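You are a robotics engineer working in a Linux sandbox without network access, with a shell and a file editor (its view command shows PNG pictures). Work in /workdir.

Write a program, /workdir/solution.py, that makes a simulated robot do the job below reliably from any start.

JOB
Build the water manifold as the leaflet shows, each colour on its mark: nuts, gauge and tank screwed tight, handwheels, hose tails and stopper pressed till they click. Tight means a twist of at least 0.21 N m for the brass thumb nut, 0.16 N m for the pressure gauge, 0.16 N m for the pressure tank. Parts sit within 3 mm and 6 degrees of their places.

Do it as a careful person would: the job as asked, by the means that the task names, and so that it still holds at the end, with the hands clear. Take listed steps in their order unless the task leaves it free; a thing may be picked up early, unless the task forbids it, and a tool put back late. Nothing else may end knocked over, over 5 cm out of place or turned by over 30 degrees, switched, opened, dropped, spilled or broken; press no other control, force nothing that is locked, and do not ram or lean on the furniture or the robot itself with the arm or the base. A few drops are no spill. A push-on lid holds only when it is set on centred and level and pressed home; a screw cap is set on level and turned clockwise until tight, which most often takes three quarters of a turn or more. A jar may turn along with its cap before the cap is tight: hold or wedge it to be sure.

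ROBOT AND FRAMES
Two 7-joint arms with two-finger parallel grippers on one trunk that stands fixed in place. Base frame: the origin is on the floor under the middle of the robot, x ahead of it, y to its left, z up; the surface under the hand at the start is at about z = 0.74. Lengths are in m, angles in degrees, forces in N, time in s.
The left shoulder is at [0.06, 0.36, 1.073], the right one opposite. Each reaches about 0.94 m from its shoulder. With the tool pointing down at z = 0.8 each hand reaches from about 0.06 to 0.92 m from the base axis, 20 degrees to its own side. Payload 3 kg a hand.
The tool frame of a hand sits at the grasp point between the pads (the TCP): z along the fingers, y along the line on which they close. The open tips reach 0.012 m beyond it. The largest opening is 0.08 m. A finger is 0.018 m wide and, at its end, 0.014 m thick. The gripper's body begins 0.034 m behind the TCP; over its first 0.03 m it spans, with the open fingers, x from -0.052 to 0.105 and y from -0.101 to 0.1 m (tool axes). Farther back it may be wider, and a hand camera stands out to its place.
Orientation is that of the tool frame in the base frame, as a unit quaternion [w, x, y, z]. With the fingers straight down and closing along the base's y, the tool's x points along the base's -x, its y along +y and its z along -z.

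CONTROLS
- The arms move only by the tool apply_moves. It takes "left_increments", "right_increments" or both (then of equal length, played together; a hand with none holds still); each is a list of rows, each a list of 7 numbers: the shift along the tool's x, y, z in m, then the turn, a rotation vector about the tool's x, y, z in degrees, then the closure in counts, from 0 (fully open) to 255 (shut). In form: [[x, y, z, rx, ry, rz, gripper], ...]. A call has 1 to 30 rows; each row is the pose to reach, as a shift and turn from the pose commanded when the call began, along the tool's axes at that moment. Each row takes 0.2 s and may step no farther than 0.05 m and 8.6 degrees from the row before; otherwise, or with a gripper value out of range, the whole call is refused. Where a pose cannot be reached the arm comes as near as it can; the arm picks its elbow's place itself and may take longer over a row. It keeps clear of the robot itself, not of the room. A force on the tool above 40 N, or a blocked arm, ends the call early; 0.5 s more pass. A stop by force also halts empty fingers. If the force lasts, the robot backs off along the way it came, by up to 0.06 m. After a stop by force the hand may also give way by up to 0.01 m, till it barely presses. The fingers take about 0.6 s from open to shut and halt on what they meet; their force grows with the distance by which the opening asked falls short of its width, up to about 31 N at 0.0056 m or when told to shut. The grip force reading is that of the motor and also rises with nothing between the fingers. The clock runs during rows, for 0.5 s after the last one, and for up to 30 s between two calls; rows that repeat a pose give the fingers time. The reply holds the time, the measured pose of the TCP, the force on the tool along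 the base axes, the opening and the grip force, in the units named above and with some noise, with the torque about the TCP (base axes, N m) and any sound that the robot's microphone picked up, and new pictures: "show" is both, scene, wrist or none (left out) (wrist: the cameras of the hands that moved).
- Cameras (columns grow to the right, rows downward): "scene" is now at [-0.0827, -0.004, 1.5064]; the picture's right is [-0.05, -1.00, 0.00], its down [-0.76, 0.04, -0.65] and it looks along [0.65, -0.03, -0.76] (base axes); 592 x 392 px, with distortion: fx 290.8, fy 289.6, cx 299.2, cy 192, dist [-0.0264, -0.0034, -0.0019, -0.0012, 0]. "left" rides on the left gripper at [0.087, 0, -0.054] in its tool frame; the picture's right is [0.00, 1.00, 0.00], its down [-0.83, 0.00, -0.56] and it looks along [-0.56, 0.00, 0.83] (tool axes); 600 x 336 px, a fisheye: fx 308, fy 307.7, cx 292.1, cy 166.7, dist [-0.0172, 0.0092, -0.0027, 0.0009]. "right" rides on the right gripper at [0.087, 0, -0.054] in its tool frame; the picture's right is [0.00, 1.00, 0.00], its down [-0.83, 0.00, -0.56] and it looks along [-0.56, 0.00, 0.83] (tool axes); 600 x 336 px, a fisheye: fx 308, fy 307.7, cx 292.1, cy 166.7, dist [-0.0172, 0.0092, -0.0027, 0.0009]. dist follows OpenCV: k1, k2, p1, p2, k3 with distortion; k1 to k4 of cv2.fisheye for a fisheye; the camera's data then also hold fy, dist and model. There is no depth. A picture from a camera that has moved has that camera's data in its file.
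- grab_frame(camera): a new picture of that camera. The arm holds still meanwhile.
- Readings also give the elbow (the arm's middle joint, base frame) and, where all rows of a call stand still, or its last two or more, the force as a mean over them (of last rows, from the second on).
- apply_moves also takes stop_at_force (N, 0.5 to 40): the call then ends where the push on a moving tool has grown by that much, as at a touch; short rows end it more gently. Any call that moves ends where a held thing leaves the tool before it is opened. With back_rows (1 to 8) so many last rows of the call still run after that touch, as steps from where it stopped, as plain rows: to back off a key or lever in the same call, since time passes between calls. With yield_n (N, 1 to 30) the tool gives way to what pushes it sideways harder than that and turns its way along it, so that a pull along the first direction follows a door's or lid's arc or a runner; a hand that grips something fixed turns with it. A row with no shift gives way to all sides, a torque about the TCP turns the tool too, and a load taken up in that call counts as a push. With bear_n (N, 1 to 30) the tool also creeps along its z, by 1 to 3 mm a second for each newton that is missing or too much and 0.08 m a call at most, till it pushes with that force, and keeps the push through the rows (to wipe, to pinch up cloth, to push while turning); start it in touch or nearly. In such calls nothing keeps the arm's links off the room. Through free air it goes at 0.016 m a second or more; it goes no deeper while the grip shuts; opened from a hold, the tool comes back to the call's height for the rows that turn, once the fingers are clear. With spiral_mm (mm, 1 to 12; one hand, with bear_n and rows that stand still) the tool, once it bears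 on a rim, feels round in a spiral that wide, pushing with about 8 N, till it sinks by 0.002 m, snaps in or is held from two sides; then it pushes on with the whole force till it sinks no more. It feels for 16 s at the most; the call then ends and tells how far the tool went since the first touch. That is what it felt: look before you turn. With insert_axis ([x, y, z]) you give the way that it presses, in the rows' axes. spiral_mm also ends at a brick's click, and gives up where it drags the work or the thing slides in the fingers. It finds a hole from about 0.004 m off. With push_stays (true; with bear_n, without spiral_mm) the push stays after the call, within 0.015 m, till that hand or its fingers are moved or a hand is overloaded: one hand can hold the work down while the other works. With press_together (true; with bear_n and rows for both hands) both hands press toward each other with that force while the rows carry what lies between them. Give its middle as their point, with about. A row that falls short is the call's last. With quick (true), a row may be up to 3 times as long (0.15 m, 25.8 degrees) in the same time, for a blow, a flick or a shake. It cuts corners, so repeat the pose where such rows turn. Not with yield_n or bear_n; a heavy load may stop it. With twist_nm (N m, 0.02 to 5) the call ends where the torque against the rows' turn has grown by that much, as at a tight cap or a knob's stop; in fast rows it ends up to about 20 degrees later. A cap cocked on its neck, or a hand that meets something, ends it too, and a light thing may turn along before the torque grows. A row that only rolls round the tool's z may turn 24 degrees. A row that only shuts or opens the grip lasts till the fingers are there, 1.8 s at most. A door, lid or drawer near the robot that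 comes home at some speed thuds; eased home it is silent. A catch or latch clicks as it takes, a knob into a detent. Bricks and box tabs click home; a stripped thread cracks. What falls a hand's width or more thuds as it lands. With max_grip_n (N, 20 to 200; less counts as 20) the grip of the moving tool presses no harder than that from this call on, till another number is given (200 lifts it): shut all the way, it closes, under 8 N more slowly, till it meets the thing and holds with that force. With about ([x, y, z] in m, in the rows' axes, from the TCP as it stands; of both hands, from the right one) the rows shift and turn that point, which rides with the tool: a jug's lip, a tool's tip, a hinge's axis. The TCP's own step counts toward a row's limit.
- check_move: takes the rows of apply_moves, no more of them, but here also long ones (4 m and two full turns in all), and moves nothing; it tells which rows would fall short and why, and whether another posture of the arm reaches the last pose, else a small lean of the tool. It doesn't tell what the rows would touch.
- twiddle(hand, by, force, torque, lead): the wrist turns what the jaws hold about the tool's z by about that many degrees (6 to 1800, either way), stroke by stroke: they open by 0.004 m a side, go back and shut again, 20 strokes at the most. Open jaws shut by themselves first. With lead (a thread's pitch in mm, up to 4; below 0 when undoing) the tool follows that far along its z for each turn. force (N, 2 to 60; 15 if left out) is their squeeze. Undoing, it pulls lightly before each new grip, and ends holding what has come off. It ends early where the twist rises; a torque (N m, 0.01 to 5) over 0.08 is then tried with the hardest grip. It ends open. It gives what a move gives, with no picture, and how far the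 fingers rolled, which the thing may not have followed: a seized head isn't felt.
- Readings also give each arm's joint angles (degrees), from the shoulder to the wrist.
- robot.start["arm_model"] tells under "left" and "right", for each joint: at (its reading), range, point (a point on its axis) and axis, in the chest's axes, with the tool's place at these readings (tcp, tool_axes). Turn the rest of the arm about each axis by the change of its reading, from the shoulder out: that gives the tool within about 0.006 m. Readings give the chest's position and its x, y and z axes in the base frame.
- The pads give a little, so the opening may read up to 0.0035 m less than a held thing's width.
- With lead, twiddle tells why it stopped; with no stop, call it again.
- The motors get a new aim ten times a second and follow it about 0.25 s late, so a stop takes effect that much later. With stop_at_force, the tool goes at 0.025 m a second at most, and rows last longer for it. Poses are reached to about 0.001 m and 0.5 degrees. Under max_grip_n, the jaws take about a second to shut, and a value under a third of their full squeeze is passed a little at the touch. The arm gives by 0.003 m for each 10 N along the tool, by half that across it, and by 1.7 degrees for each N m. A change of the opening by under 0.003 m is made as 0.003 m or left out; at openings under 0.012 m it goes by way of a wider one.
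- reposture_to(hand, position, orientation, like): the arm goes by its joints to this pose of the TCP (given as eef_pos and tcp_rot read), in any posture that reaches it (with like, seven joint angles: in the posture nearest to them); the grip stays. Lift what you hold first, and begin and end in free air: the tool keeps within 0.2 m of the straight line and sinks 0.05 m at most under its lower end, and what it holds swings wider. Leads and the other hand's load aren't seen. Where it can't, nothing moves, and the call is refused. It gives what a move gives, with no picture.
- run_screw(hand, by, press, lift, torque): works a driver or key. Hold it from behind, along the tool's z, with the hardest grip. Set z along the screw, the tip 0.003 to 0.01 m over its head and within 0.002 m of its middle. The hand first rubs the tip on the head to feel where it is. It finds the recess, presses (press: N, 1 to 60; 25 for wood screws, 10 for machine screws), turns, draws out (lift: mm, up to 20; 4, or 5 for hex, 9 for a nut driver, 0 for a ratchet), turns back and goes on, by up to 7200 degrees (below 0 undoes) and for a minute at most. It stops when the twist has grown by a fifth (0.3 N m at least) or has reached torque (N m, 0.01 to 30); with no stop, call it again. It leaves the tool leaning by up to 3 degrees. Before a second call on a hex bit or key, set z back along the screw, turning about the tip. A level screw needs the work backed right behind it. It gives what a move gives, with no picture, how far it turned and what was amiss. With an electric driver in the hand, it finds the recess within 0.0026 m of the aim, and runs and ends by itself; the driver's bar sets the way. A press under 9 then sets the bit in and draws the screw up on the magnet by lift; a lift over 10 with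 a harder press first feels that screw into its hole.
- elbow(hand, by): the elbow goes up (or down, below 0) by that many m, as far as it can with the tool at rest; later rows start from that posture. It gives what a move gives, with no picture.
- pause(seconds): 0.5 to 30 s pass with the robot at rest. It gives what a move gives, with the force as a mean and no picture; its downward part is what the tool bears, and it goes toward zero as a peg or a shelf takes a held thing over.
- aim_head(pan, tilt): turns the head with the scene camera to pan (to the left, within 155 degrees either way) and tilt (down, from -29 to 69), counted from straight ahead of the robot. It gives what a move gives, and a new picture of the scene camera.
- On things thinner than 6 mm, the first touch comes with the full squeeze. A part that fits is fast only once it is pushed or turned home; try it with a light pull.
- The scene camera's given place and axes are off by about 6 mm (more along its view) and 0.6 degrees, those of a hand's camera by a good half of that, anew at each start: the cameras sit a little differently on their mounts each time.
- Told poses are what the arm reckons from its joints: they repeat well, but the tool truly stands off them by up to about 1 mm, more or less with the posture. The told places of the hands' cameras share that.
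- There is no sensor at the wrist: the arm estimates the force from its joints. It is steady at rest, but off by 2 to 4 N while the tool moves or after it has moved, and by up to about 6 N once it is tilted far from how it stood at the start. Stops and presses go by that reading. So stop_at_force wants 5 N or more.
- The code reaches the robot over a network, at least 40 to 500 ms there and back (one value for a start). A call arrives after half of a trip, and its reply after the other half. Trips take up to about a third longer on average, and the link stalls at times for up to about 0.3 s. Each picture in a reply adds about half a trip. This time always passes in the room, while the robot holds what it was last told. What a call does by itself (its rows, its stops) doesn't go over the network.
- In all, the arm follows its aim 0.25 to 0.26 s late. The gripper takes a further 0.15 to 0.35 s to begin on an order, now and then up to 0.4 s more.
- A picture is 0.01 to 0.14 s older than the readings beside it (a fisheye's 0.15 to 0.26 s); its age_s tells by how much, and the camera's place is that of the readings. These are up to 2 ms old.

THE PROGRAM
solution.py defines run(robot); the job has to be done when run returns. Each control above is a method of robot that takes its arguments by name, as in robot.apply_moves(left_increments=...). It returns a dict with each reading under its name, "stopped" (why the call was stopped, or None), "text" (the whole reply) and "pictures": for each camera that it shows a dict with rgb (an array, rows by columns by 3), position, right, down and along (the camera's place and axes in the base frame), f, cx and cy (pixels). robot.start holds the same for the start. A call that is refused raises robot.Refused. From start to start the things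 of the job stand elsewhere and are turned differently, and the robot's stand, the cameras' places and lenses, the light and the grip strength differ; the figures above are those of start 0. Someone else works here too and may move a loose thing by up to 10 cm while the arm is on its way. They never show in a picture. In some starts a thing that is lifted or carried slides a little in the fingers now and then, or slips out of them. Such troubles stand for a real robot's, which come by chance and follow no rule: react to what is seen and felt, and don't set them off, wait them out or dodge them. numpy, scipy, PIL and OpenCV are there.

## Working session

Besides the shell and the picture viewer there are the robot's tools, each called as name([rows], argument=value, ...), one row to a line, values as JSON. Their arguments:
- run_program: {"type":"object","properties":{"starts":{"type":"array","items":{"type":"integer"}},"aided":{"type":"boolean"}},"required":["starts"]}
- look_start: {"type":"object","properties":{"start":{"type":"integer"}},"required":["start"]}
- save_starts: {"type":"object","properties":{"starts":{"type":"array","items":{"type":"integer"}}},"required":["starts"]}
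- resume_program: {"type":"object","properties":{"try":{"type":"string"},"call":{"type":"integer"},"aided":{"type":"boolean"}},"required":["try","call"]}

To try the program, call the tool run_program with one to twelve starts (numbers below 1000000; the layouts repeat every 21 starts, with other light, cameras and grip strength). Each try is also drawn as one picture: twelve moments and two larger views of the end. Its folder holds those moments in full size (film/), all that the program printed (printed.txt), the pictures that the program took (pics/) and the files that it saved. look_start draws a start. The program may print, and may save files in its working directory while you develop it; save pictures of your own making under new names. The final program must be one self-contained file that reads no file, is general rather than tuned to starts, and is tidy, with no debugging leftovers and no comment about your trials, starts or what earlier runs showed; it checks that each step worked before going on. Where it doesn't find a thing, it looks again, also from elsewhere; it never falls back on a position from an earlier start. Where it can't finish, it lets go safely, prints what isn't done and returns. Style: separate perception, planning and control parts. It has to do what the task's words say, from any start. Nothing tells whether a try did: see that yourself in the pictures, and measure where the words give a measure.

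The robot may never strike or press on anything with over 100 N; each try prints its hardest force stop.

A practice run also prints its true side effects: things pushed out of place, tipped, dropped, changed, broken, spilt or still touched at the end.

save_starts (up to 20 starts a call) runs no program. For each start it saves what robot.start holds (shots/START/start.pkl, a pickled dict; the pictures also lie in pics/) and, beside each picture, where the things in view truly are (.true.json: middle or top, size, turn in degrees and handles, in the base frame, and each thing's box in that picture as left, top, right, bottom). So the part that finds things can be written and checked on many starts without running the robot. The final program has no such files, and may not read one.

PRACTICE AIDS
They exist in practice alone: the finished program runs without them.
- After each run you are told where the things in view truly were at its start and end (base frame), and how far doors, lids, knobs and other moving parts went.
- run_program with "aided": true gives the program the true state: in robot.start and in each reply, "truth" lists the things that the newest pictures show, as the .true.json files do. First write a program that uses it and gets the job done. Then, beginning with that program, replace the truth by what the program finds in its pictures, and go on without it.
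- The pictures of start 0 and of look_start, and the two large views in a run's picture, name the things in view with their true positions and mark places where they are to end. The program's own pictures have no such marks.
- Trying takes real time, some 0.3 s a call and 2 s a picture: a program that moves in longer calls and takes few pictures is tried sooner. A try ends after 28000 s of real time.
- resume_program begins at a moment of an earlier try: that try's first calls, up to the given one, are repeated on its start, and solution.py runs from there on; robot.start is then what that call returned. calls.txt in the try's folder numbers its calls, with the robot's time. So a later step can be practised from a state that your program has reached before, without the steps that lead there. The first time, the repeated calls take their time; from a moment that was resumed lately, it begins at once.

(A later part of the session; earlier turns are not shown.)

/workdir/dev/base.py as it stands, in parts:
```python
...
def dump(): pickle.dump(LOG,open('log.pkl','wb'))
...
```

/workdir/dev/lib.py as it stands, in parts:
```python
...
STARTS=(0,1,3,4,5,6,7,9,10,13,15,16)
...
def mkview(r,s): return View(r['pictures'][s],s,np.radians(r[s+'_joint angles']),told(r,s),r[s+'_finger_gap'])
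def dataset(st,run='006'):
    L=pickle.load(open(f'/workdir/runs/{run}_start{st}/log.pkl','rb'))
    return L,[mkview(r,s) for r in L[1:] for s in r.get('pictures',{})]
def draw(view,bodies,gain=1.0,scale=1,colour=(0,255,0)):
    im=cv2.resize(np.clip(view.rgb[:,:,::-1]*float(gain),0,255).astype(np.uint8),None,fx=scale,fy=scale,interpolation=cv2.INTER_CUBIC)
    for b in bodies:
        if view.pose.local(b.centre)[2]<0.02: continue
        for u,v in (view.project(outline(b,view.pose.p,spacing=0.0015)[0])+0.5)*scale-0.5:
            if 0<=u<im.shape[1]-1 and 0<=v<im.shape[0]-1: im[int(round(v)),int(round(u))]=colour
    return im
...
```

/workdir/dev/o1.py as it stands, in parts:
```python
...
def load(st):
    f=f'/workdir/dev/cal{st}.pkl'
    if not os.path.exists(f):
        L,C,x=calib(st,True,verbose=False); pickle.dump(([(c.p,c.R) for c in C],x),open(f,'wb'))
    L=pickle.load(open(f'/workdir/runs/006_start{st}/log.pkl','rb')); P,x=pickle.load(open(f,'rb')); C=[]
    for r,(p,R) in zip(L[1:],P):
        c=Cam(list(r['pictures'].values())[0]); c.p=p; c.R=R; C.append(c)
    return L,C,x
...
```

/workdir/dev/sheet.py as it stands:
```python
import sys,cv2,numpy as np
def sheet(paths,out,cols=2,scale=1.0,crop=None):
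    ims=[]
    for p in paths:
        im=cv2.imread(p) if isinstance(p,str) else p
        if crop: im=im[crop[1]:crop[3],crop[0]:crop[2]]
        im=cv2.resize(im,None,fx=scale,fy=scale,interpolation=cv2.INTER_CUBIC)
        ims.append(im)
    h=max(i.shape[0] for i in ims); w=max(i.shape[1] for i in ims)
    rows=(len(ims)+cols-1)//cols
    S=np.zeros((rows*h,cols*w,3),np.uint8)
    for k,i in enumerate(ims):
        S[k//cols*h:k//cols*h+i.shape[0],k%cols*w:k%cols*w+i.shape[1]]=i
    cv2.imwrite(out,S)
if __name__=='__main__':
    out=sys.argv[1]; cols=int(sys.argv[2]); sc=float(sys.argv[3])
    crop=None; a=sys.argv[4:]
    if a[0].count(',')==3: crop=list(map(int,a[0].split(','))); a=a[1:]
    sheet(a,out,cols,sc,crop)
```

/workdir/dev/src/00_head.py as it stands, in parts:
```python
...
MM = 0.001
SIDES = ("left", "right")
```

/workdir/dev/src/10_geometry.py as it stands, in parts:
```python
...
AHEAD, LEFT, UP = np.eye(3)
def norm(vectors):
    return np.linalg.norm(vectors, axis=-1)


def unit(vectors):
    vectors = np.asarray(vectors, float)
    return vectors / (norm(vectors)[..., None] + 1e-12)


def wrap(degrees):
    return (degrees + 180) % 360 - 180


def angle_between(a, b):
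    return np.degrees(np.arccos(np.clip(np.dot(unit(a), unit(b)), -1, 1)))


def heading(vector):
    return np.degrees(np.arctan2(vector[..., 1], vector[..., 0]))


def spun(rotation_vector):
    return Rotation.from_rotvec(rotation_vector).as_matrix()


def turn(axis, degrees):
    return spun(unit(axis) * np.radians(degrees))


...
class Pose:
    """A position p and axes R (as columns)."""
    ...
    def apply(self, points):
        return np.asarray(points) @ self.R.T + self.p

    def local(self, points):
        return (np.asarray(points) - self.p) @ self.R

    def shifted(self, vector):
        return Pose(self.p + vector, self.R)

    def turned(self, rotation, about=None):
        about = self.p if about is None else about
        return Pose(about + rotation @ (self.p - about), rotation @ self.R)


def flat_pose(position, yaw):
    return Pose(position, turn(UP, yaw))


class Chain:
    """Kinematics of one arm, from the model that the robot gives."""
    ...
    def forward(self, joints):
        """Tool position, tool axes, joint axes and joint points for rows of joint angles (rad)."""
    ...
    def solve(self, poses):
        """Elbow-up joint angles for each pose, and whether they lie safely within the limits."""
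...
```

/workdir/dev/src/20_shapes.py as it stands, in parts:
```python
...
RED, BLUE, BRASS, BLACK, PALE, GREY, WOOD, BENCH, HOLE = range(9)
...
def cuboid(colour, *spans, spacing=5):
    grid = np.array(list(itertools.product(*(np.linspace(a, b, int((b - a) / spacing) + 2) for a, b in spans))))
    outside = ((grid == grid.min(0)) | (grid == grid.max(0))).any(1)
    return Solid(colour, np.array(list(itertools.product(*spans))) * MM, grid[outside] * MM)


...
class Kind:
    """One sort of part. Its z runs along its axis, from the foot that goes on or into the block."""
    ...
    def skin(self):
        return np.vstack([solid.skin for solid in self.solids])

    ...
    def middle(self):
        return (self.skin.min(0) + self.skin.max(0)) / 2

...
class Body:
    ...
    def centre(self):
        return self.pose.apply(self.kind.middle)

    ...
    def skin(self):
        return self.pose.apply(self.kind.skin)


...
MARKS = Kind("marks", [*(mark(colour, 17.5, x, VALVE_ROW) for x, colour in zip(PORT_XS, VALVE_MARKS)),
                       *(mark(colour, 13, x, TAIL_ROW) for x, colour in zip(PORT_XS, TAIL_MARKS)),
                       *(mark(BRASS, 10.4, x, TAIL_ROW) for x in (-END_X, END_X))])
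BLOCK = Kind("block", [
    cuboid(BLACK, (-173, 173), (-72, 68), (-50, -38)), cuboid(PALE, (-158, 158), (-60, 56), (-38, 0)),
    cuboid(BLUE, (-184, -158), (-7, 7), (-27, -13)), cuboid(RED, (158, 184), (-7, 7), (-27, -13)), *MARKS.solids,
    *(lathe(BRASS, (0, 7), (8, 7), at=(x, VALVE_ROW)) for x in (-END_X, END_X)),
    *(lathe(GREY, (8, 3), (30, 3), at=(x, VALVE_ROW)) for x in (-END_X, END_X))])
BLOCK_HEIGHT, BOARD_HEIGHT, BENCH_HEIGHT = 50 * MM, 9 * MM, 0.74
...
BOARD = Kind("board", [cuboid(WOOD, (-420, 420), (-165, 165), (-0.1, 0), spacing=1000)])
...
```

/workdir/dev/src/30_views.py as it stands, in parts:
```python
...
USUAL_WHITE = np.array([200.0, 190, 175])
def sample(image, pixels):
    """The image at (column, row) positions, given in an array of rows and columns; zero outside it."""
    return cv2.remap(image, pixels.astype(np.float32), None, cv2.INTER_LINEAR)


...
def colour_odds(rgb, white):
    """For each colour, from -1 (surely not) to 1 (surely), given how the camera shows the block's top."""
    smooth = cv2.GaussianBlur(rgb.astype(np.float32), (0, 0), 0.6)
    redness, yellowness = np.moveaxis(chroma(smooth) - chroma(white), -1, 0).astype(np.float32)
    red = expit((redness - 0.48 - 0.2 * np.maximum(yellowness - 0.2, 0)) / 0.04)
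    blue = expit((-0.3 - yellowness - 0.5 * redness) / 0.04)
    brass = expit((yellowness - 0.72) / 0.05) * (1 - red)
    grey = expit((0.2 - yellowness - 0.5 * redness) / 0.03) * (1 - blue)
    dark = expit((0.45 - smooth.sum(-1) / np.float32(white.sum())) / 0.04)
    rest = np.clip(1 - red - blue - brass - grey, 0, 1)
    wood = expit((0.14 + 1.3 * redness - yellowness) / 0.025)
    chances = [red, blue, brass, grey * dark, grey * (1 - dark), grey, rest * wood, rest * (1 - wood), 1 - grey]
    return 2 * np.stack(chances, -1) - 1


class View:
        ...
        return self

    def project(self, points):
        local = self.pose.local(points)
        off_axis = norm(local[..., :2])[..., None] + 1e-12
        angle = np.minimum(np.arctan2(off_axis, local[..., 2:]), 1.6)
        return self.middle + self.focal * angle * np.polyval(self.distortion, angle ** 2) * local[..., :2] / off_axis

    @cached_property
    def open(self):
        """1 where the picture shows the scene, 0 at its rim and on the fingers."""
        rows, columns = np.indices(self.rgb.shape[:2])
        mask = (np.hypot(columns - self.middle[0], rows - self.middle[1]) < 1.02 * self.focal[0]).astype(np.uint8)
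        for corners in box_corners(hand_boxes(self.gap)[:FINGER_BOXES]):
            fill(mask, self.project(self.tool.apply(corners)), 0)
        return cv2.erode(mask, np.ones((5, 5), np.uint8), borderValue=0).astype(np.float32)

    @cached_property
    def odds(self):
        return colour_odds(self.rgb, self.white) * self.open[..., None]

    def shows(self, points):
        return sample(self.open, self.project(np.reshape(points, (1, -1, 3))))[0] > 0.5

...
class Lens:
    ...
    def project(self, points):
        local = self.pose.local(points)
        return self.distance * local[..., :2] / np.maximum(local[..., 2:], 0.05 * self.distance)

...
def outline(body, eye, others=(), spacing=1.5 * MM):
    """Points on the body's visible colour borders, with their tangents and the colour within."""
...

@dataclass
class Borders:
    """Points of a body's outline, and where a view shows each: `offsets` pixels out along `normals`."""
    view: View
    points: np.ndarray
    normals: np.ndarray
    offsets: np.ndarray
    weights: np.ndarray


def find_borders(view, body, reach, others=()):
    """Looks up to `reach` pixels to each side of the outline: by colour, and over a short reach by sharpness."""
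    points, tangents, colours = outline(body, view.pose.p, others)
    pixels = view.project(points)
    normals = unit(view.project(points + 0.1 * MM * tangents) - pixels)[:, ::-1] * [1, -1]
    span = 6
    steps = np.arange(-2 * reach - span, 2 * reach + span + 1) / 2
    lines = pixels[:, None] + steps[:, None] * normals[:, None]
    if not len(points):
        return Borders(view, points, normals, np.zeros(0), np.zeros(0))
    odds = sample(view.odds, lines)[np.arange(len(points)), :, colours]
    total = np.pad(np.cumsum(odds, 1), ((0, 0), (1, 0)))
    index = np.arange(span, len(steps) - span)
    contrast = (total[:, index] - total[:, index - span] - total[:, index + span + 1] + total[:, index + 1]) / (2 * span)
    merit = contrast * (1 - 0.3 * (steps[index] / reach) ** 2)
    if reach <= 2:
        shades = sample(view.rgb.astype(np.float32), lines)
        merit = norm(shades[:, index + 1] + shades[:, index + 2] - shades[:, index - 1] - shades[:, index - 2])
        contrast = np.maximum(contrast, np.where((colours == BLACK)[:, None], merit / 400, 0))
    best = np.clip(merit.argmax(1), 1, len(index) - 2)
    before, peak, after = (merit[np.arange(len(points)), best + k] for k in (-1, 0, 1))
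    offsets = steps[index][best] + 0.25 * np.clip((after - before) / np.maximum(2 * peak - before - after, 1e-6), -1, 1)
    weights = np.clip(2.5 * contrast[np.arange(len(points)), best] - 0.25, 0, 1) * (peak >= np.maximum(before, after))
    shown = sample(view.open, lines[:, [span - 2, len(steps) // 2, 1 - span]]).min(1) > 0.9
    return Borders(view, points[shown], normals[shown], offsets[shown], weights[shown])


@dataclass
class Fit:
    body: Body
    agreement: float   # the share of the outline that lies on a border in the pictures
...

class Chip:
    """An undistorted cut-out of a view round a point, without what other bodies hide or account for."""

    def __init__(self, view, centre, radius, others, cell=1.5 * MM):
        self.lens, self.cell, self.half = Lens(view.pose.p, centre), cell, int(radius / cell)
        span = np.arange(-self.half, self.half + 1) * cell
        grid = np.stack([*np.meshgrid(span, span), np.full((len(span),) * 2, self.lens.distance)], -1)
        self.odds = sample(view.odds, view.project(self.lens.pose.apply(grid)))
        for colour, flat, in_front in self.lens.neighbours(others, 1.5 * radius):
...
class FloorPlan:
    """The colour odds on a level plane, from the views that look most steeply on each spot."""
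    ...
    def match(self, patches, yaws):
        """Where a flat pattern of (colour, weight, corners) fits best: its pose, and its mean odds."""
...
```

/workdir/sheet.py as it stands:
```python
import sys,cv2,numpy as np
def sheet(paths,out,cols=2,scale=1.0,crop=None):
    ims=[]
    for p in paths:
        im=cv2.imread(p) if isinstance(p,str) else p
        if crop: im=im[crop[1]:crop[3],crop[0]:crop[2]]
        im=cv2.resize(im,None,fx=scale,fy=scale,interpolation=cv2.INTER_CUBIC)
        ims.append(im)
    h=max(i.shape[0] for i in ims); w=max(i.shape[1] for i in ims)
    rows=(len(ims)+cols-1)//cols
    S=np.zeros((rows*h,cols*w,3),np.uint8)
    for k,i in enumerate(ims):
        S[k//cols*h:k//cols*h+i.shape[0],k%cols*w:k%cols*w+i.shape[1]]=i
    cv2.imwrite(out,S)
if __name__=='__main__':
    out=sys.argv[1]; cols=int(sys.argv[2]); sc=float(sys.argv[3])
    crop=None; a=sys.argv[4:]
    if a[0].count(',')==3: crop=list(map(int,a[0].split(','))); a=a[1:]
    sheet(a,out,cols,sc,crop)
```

```bash
cd /workdir && python3 - <<'E'
s=open('dev/src/30_views.py').read()
a=s.index('@dataclass\nclass Borders'); b=s.index('class Chip:')
s=s[:a]+'''@dataclass
class Borders:
    """How far a view shows a border off each point of an outline (in pixels), and how sure that is.

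    `slopes` tells how each point moves towards its border as the body shifts and turns about its centre.
    """
    slopes: np.ndarray
    offsets: np.ndarray
    weights: np.ndarray

    @staticmethod
    def joined(many):
        return Borders(*(np.concatenate(column) for column in zip(*((b.slopes, b.offsets, b.weights) for b in many))))

    def step(self, scale, stiffness, moved):
        """The change that best meets the borders, against a spring that is already stretched by `moved`."""
        step, spring = np.zeros(len(moved)), stiffness.T @ stiffness
        for _ in range(5):
            trust = self.weights / (1 + ((self.offsets - self.slopes @ step) / scale) ** 2)
            step = np.linalg.solve(self.slopes.T @ (trust[:, None] * self.slopes) + spring,
                                   self.slopes.T @ (trust * self.offsets) - spring @ moved)
        return step

    def met(self, step):
        return (self.weights > 0.3) & (np.abs(self.offsets - self.slopes @ step) < 1.2)


def find_borders(view, body, reach, others=()):
    """Looks up to `reach` pixels to each side of the outline: by colour, and over a short reach by sharpness."""
    points, tangents, colours = outline(body, view.pose.p, others)
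    if not len(points):
        return Borders(np.zeros((0, 6)), np.zeros(0), np.zeros(0))
    pixels, each, span = view.project(points), np.arange(len(points)), 6
    normals = unit(view.project(points + 0.1 * MM * tangents) - pixels)[:, ::-1] * [1, -1]
    steps = np.arange(-2 * reach - span, 2 * reach + span + 1) / 2
    lines = pixels[:, None] + steps[:, None] * normals[:, None]
    total = np.pad(np.cumsum(sample(view.odds, lines)[each, :, colours], 1), ((0, 0), (1, 0)))
    index = np.arange(span, len(steps) - span)
    contrast = (total[:, index] - total[:, index - span] - total[:, index + span + 1] + total[:, index + 1]) / (2 * span)
    merit = contrast * (1 - 0.3 * (steps[index] / reach) ** 2)
    if reach <= 2:
        shades = sample(view.shades, lines)
        merit = norm(shades[:, index + 1] + shades[:, index + 2] - shades[:, index - 1] - shades[:, index - 2])
    best = np.clip(merit.argmax(1), 1, len(index) - 2)
    before, peak, after = (merit[each, best + k] for k in (-1, 0, 1))
    offsets = steps[index][best] + 0.25 * np.clip((after - before) / np.maximum(2 * peak - before - after, 1e-6), -1, 1)
    weights = np.clip(2.5 * contrast[each, best] - 0.25, 0, 1) * (peak >= np.maximum(before, after))
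    push = np.stack([((view.project(points + 0.1 * MM * d) - pixels) * normals).sum(1) for d in np.eye(3)], 1) / (0.1 * MM)
    shown = sample(view.open, lines[:, [span - 2, len(steps) // 2, 1 - span]]).min(1) > 0.9
    return Borders(np.hstack([push, np.cross(points - body.centre, push)])[shown], offsets[shown], weights[shown])


@dataclass
class Fit:
    body: Body
    agreement: float   # the share of the outline that lies on a border in the pictures
    support: int       # the number of outline points that do


FREE = (0.02, 0.02, 0.02, 30, 30, 30)
FLAT = (0.05, 0.05, 1e-5, 0.01, 0.01, 30)


def springs(leeway):
    return 1 / np.r_[leeway[:3], np.radians(leeway[3:])]


def fit_pose(body, views, reaches=(6, 4, 3, 2, 2), leeway=FREE, axes=np.eye(3), others=()):
    """Moves the body until its outline meets the views; `leeway` limits shifts and turns along `axes`."""
    stiffness = springs(leeway)[:, None] * np.kron(np.eye(2), axes.T)
    start, moved = body, np.zeros(6)
    for reach in reaches:
        borders = Borders.joined([find_borders(view, body, reach, others) for view in views])
        step = borders.step(0.4 * reach, stiffness, moved)
        moved += step
        body = Body(body.kind, start.pose.turned(spun(moved[3:]), start.centre).shifted(moved[:3]))
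    met = borders.met(step)
    return Fit(body, met.sum() / max(len(met), 1), int(met.sum()))


'''+s[b:]
s=s.replace('''    def shows(self, points):''','''    @cached_property
    def shades(self):
        return self.rgb.astype(np.float32)

    def shows(self, points):''')
s=s.replace("np.ones((5, 5), np.uint8), borderValue=0","np.ones((7, 7), np.uint8), borderValue=0")
s=s.replace("* (1 - blue)\n    dark","* (1 - cv2.dilate(blue, np.ones((5, 5))))\n    dark")
open('dev/src/30_views.py','w').write(s)
s=open('dev/src/20_shapes.py').read()
s=s.replace("cuboid(BLACK, (-173","cuboid(WOOD, (-173")
open('dev/src/20_shapes.py','w').write(s)
E
cat > dev/src/40_scene.py <<'E'


# ======================================================================================
# Perception: the cameras' errors, the furniture and the parts
# ======================================================================================

BOARD_TOP = BENCH_HEIGHT + BOARD_HEIGHT
BLOCK_TOP = BOARD_TOP + BLOCK_HEIGHT


class Calibration:
    """How far one arm's camera and joints truly stand off their told places, and how it shows white."""

    SPRINGS = np.r_[springs([4 * MM] * 3 + [0.5] * 3), 1 / np.radians([0.1] * 7)]

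    def __init__(self, chain):
        self.chain, self.errors, self.white = chain, np.zeros(13), USUAL_WHITE

    @property
    def mount(self):
        return Pose(self.errors[:3], spun(self.errors[3:6]))

    def deflection(self, joints):
        return self.chain.deflection(joints, self.errors[6:])

    def slopes(self, view, centre):
        """The camera's shift and turn about `centre` for each of the errors."""
        _, _, axes, points = self.chain.forward(view.joints[None])
        axes, points = np.vstack([view.pose.R.T, axes[0]]), np.vstack([[view.pose.p] * 3, points[0]])
        return np.vstack([np.hstack([view.pose.R.T, np.zeros((3, 3))]), np.hstack([np.cross(axes, centre - points), axes])]).T

    def learn_white(self, views, block):
        line = block.apply([[x * MM, 4 * MM, 0] for x in range(-140, 141, 10)])
        self.white = np.median(np.vstack([sample(v.shades, v.project(line[None]))[0][v.shows(line)] for v in views]), 0)


def calibrate(calibrations, views, block):
    """Fits the errors of both arms and the block's pose to the block's marks in the views."""
    start, moved = Body(MARKS, block), np.zeros(6 + 2 * 13)
    stiffness = np.diag(np.r_[springs((0.05, 0.05, 0.3 * MM, 0.01, 0.01, 30)), Calibration.SPRINGS, Calibration.SPRINGS])
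    marks = start
    for reach in (10, 7, 4, 2, 2):
        many = []
        for view in views:
            borders = find_borders(view, marks, reach)
            own = -borders.slopes @ calibrations[view.side].slopes(view, marks.centre)
            many.append(replace(borders, slopes=np.hstack([borders.slopes, *(own * (side == view.side) for side in SIDES)])))
        borders = Borders.joined(many)
        step = borders.step(0.4 * reach, stiffness, moved)
        moved += step
        marks = Body(MARKS, block.turned(spun(moved[3:6]), start.centre).shifted(moved[:3]))
        for side, errors in zip(SIDES, moved[6:].reshape(2, 13)):
            calibrations[side].errors = errors.copy()
            if reach == 7:
                calibrations[side].learn_white([view for view in views if view.side == side], marks.pose)
        for view in views:
            view.calibrate(calibrations[view.side])
    met = borders.met(step)
    return Fit(marks, met.sum() / max(len(met), 1), int(met.sum()))


def rectangle(x, y):
    return np.array(list(itertools.product(x, y, [0]))) * MM


def find_block(views, near=(0.55, 0), half_size=(0.35, 0.5)):
    """The block's rough pose by the pattern of its marks, or None."""
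    marks = [(solid.colour, 1, solid.corners) for solid in MARKS.solids if solid.colour in (RED, BLUE)]
    pattern = [(RED, -0.15, rectangle((-150, 150), (-55, 52))), (BLUE, -0.15, rectangle((-150, 150), (-55, 52))),
               (GREY, 0.15, rectangle((-150, 150), (-55, 52))), *marks, *((GREY, 0, corners) for _, _, corners in marks)]
    plan = FloorPlan(views, BLOCK_TOP, near, half_size, cell=4 * MM)
    pose, _ = plan.match(pattern, range(0, 360, 6))
    pose, score = plan.match(pattern, heading(pose.x) + np.arange(-4, 5))
    return pose, score


def find_board(views, block):
    pattern = [(BENCH, 1, rectangle((-445, 445), (-185, 190))), (BENCH, -1, rectangle((-420, 420), (-165, 165))),
               (BENCH, 0, rectangle((-395, 395), (-145, 140)))]
    pose, score = FloorPlan(views, BOARD_TOP, block.p, (0.4, 0.65), cell=4 * MM).match(pattern, np.arange(-120, -60, 2))
    return fit_pose(Body(BOARD, pose), views, (8, 5, 3), FLAT, others=[Body(BLOCK, block)]),score
E
cat > dev/t_cal.py <<'E'
exec(open('/workdir/dev/lib.py').read())
np.set_printoptions(precision=2,suppress=True,linewidth=200)
def chains(S):
    chest=Pose(S['chest position'],np.transpose(S['chest axes'])); return {k:Chain(S['arm_model'][k],chest) for k in SIDES}
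for st in map(int,sys.argv[1:]) if sys.argv[1:] else STARTS:
    L,V=dataset(st); t0=time.time(); C={k:Calibration(c) for k,c in chains(L[0]).items()}
    pose,score=find_block([V[0],V[9]]); t1=time.time()
    f=calibrate(C,[v for v in V if norm(v.pose.p-pose.p)<0.36],pose); t2=time.time()
    for v in V: v.calibrate(C[v.side])
    P,x=pickle.load(open(f'/workdir/dev/cal{st}.pkl','rb'))
    b=[t for t in L[0]['truth'] if 'block' in t['name']][0]
    print(st,'score %.2f'%score,(pose.p-f.body.pose.p)*1000,'agree %.2f'%f.agreement,f.support,'vs old',(f.body.pose.p-x[12:15])*1000,'truth',(f.body.pose.local(b['centre']))*1000,'%.2f'%wrap(heading(f.body.pose.x)-b['yaw']),'camdiff %.2f'%(1000*np.mean([norm(v.pose.p-p) for v,(p,R) in zip(V,P)])),'t %.1f %.1f'%(t1-t0,t2-t1))
    g,sc=find_board(V,f.body.pose); t=[t for t in L[0]['truth'] if 'plate' in t['name']][0]
    print('     board %.2f %.2f'%(sc,g.agreement),g.body.pose.local(t['centre'])*1000,'%.1f'%wrap(heading(g.body.pose.x)-t['yaw']),g.body.pose.local(f.body.pose.p)*1000,'%.1f'%(time.time()-t2))
E
python3 dev/t_cal.py
```

```text
0 score 0.57 [-3.51 -3.55  0.24] agree 0.93 2908 vs old [-0.47 -0.18  0.42] truth [ 1.55 -0.52 -9.76] 0.23 camdiff 0.76 t 0.2 1.5
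     board 0.59 0.85 [   0.9  -113.14    9.99] 0.3 [ 0.02 17.38 49.77] 0.6
1 score 0.61 [-0.34  0.05  0.15] agree 0.92 2875 vs old [-0.04  0.18  0.31] truth [ 0.94 -2.34 -9.85] 0.34 camdiff 0.66 t 0.2 1.2
     board 0.57 0.77 [   1.13 -114.76   10.01] 0.4 [ 0.09 17.6  49.85] 0.6
3 score 0.55 [-3.13 -0.77 -0.08] agree 0.96 3010 vs old [-0.66  0.01 -0.53] truth [  0.77  -0.13 -10.08] 0.15 camdiff 1.44 t 0.2 1.4
     board 0.66 0.82 [   0.51 -112.89    9.99] 0.2 [ 0.15 17.24 50.09] 0.7
4 score 0.56 [ 1.79 -1.89  0.1 ] agree 0.90 2869 vs old [-0.86  0.13  0.01] truth [-0.12 -1.21 -9.9 ] 0.14 camdiff 1.31 t 0.2 1.1
     board 0.55 0.75 [  -0.24 -113.88   10.  ] 0.2 [ 0.27 17.33 49.9 ] 0.6
5 score 0.55 [-2.4   0.71  0.32] agree 0.92 2862 vs old [-0.39  0.37  0.51] truth [-0.7  -3.4  -9.68] -0.28 camdiff 0.83 t 0.2 1.1
     board 0.53 0.74 [  -0.38 -115.88   10.  ] -0.2 [-0.17 17.51 49.68] 0.6
6 score 0.61 [-0.98 -7.63  0.09] agree 0.89 2794 vs old [-0.26  0.23 -0.31] truth [-1.26 -3.19 -9.91] 0.20 camdiff 0.29 t 0.3 1.1
     board 0.60 0.84 [   1.09 -113.65   10.  ] 0.2 [-23.93  32.44  49.91] 0.7
7 score 0.61 [-0.02 -1.16  0.22] agree 0.92 2897 vs old [0.17 0.72 0.67] truth [ 1.16 -3.02 -9.78] -0.06 camdiff 0.96 t 0.2 1.3
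     board 0.55 0.84 [   1.52 -115.47   10.  ] -0.0 [ 0.34 17.55 49.79] 0.7
9 score 0.59 [ 0.68 -3.77 -0.11] agree 0.91 2881 vs old [0.32 0.23 0.23] truth [  0.74  -3.33 -10.11] -0.43 camdiff 0.48 t 0.3 1.1
     board 0.56 0.78 [  -0.07 -116.08   10.01] -0.4 [-0.4  17.26 50.12] 0.6
10 score 0.61 [ 3.87 -2.12 -0.01] agree 0.93 2915 vs old [-0.63  0.41  0.02] truth [  2.12  -1.14 -10.01] 0.21 camdiff 1.08 t 0.2 1.1
     board 0.59 0.84 [   1.61 -113.73   10.  ] 0.2 [ 0.02 17.41 50.02] 0.6
13 score 0.60 [-2.67 -0.81  0.01] agree 0.93 2941 vs old [-0.16  0.54  0.16] truth [-0.4  -2.43 -9.99] 0.21 camdiff 0.78 t 0.2 1.0
     board 0.66 0.86 [   0.49 -114.57   10.  ] 0.2 [-7.79 55.12 49.99] 0.6
15 score 0.59 [ 3.39 -4.96  0.38] agree 0.93 2936 vs old [ 0.03 -0.01  1.41] truth [-1.07 -1.59 -9.62] 0.00 camdiff 1.12 t 0.2 1.1
     board 0.59 0.83 [  -0.08 -114.07   10.  ] -0.0 [ 1.18 17.54 49.63] 0.6
16 score 0.54 [ 3.53 -3.59  0.13] agree 0.92 2968 vs old [-0.08  0.9   0.78] truth [-0.41 -2.47 -9.87] -0.00 camdiff 1.05 t 0.2 1.1
     board 0.54 0.80 [  -0.92 -114.93   10.  ] 0.1 [-0.34 17.54 49.87] 0.6
```

```bash
cd /workdir && cat >> dev/lib.py <<'E'
np.set_printoptions(precision=2,suppress=True,linewidth=200)
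def chains(S):
    chest=Pose(S['chest position'],np.transpose(S['chest axes'])); return {k:Chain(S['arm_model'][k],chest) for k in SIDES}
def calset(st,run='006'):
    L,V=dataset(st,run); C={k:Calibration(c) for k,c in chains(L[0]).items()}
    f=f'/workdir/dev/cache_{run}_{st}.pkl'
    if not os.path.exists(f):
        pose,_=find_block([V[0],V[9]]); B=calibrate(C,[v for v in V if norm(v.pose.p-pose.p)<0.36],pose).body.pose
        pickle.dump(({k:(c.errors,c.white) for k,c in C.items()},B.p,B.R),open(f,'wb'))
    d,p,R=pickle.load(open(f,'rb'))
    for k in SIDES: C[k].errors,C[k].white=d[k]
    for v in V: v.calibrate(C[v.side])
    return L,V,Pose(p,R),C
E
python3 - <<'E'
exec(open('/workdir/dev/lib.py').read())
ims=[]
for st in (0,6):
    L,V,B,C=calset(st)
    for s in SIDES:
        ims.append(L[0]['pictures'][s]['rgb'][:,:,::-1].copy())
    ims+= [V[8].rgb[:,:,::-1].copy(),V[17].rgb[:,:,::-1].copy()]
sheet(ims,'/workdir/v/a.png',2,1.1)
E
```

```text
(no output)
```

View /workdir/v/a.png

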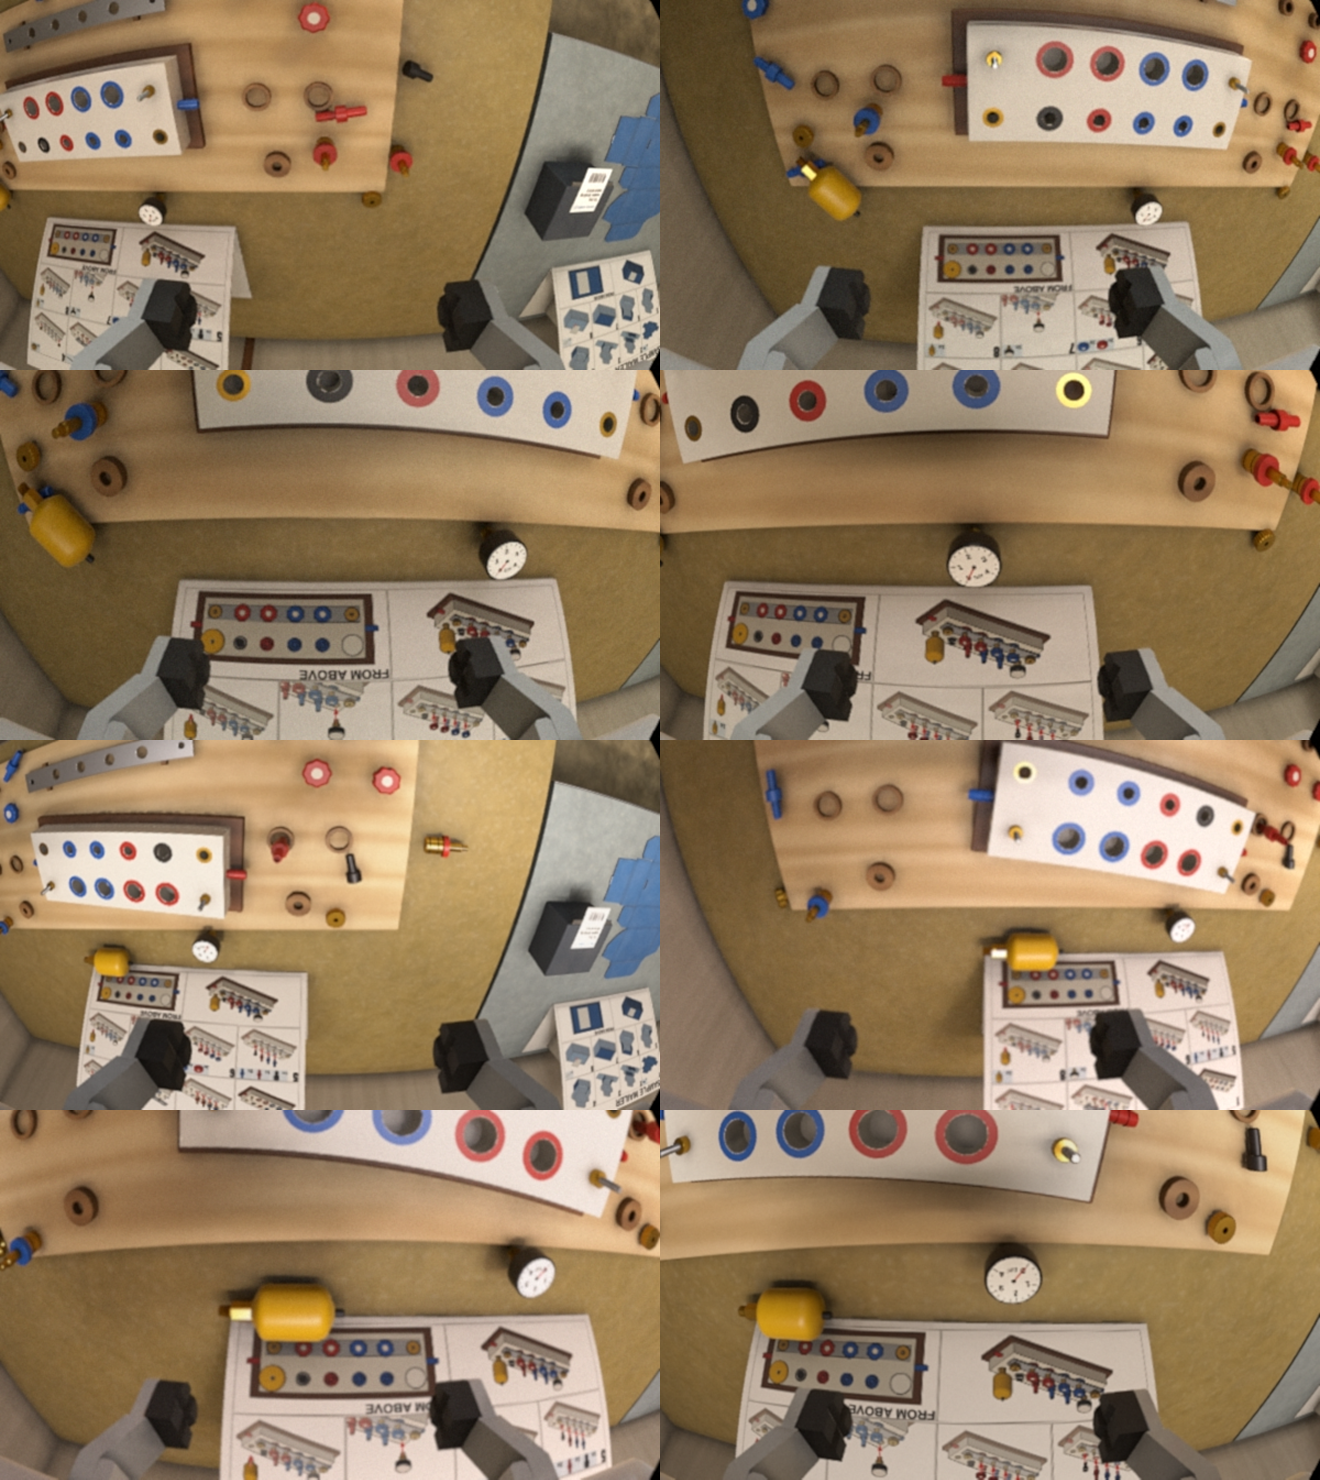

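```bash
cd /workdir && cat >> dev/src/40_scene.py <<'E'


def find_leaflet(views, board):
    half = LEAFLET.middle[0] / MM + LEAFLET.skin[:, 0].max() / MM
    pattern = [(GREY, -1, rectangle((-half - 30, half + 30), (-20, 20))), (GREY, 1, rectangle((-half, half), (0, 20)))]
    plan = FloorPlan(views, BENCH_HEIGHT, board.apply([0, 0.27, 0]), (0.13, 0.45), cell=4 * MM)
    pose, score = plan.match(pattern, np.arange(-115, -65, 2))
    return fit_pose(Body(LEAFLET, pose @ Pose(R=turn(AHEAD, LEAFLET_SLOPE))), views, (8, 5, 3), FLAT),score
E
cat > dev/t_leaf.py <<'E'
exec(open('/workdir/dev/lib.py').read())
ims=[]
for st in (0,6,1,9,13,5):
    L,V,B,C=calset(st); V0=[mkview(L[0],s).calibrate(C[s]) for s in SIDES]
    board=find_board(V,B)[0].body.pose
    best=[]
    for w in (180,190,200,210):
        LEAFLET=Kind("leaflet", [cuboid(GREY, (-w, w), (0, 300), (-1, 0), spacing=9)]); LEAFLET_SLOPE=65
        f,sc=find_leaflet(V+V0,board)
        f=fit_pose(f.body,V+V0,(12,8,5,3,3),(0.05,0.05,1e-5,30,0.01,30),axes=flat_pose((0,0,0),heading(f.body.pose.x)).R)
        best.append((f.agreement,w,f))
        print(st,w,'%.2f %.2f'%(sc,f.agreement),board.local(f.body.pose.p)*1000,'yaw %.1f slope %.1f'%(heading(f.body.pose.x),angle_between(f.body.pose.z,UP)))
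    f=max(best,key=lambda b:b[0])[2]
    ims+=[draw(V0[0],[f.body]),draw(V[8],[f.body])]
sheet(ims[:6],'/workdir/v/a.png',2,1.0)
E
python3 dev/t_leaf.py
```

```text
0 180 0.72 0.71 [-11.78 237.54  -6.27] yaw -89.8 slope 62.7
0 190 0.72 0.73 [ -2.1  238.08  -6.89] yaw -89.8 slope 63.2
0 200 0.74 0.72 [  7.95 237.61  -6.37] yaw -89.8 slope 62.8
0 210 0.76 0.83 [ 18.98 236.7   -5.36] yaw -89.8 slope 61.9
6 180 0.79 0.63 [-98.55 249.23  -4.87] yaw -91.4 slope 61.5
6 190 0.76 0.50 [-141.85  250.     -4.48] yaw -91.3 slope 61.2
6 200 0.72 0.50 [-136.85  251.6    -6.49] yaw -91.3 slope 62.8
6 210 0.70 0.70 [-68.16 248.43  -4.79] yaw -91.3 slope 61.4
1 180 0.82 0.70 [-70.06 210.97  -5.65] yaw -88.8 slope 62.1
1 190 0.81 0.84 [-19.86 212.27  -6.33] yaw -88.7 slope 62.7
1 200 0.84 0.84 [-29.87 212.11  -6.34] yaw -88.7 slope 62.7
1 210 0.88 0.89 [-40.33 211.42  -5.62] yaw -88.8 slope 62.1
9 180 0.75 0.70 [ 39.93 239.22  -4.  ] yaw -81.9 slope 60.8
9 190 0.75 0.66 [ 91.14 246.74  -4.72] yaw -81.7 slope 61.4
9 200 0.76 0.71 [ 59.62 242.06  -4.23] yaw -81.9 slope 61.0
9 210 0.80 0.81 [ 69.96 243.17  -3.99] yaw -81.8 slope 60.8
13 180 0.78 0.83 [ 33.98 249.48  -4.91] yaw -88.1 slope 61.6
13 190 0.77 0.82 [ 43.92 249.88  -5.06] yaw -88.1 slope 61.7
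13 200 0.79 0.81 [ 53.91 250.11  -4.96] yaw -88.1 slope 61.6
13 210 0.82 0.90 [ 64.14 250.29  -4.72] yaw -88.1 slope 61.4
5 180 0.75 0.80 [-19.03 244.04  -6.47] yaw -78.5 slope 62.8
5 190 0.74 0.70 [-68.14 233.32  -5.69] yaw -78.7 slope 62.2
5 200 0.73 0.71 [-58.67 235.45  -5.87] yaw -78.7 slope 62.3
5 210 0.76 0.86 [-48.61 237.64  -5.98] yaw -78.6 slope 62.4
```

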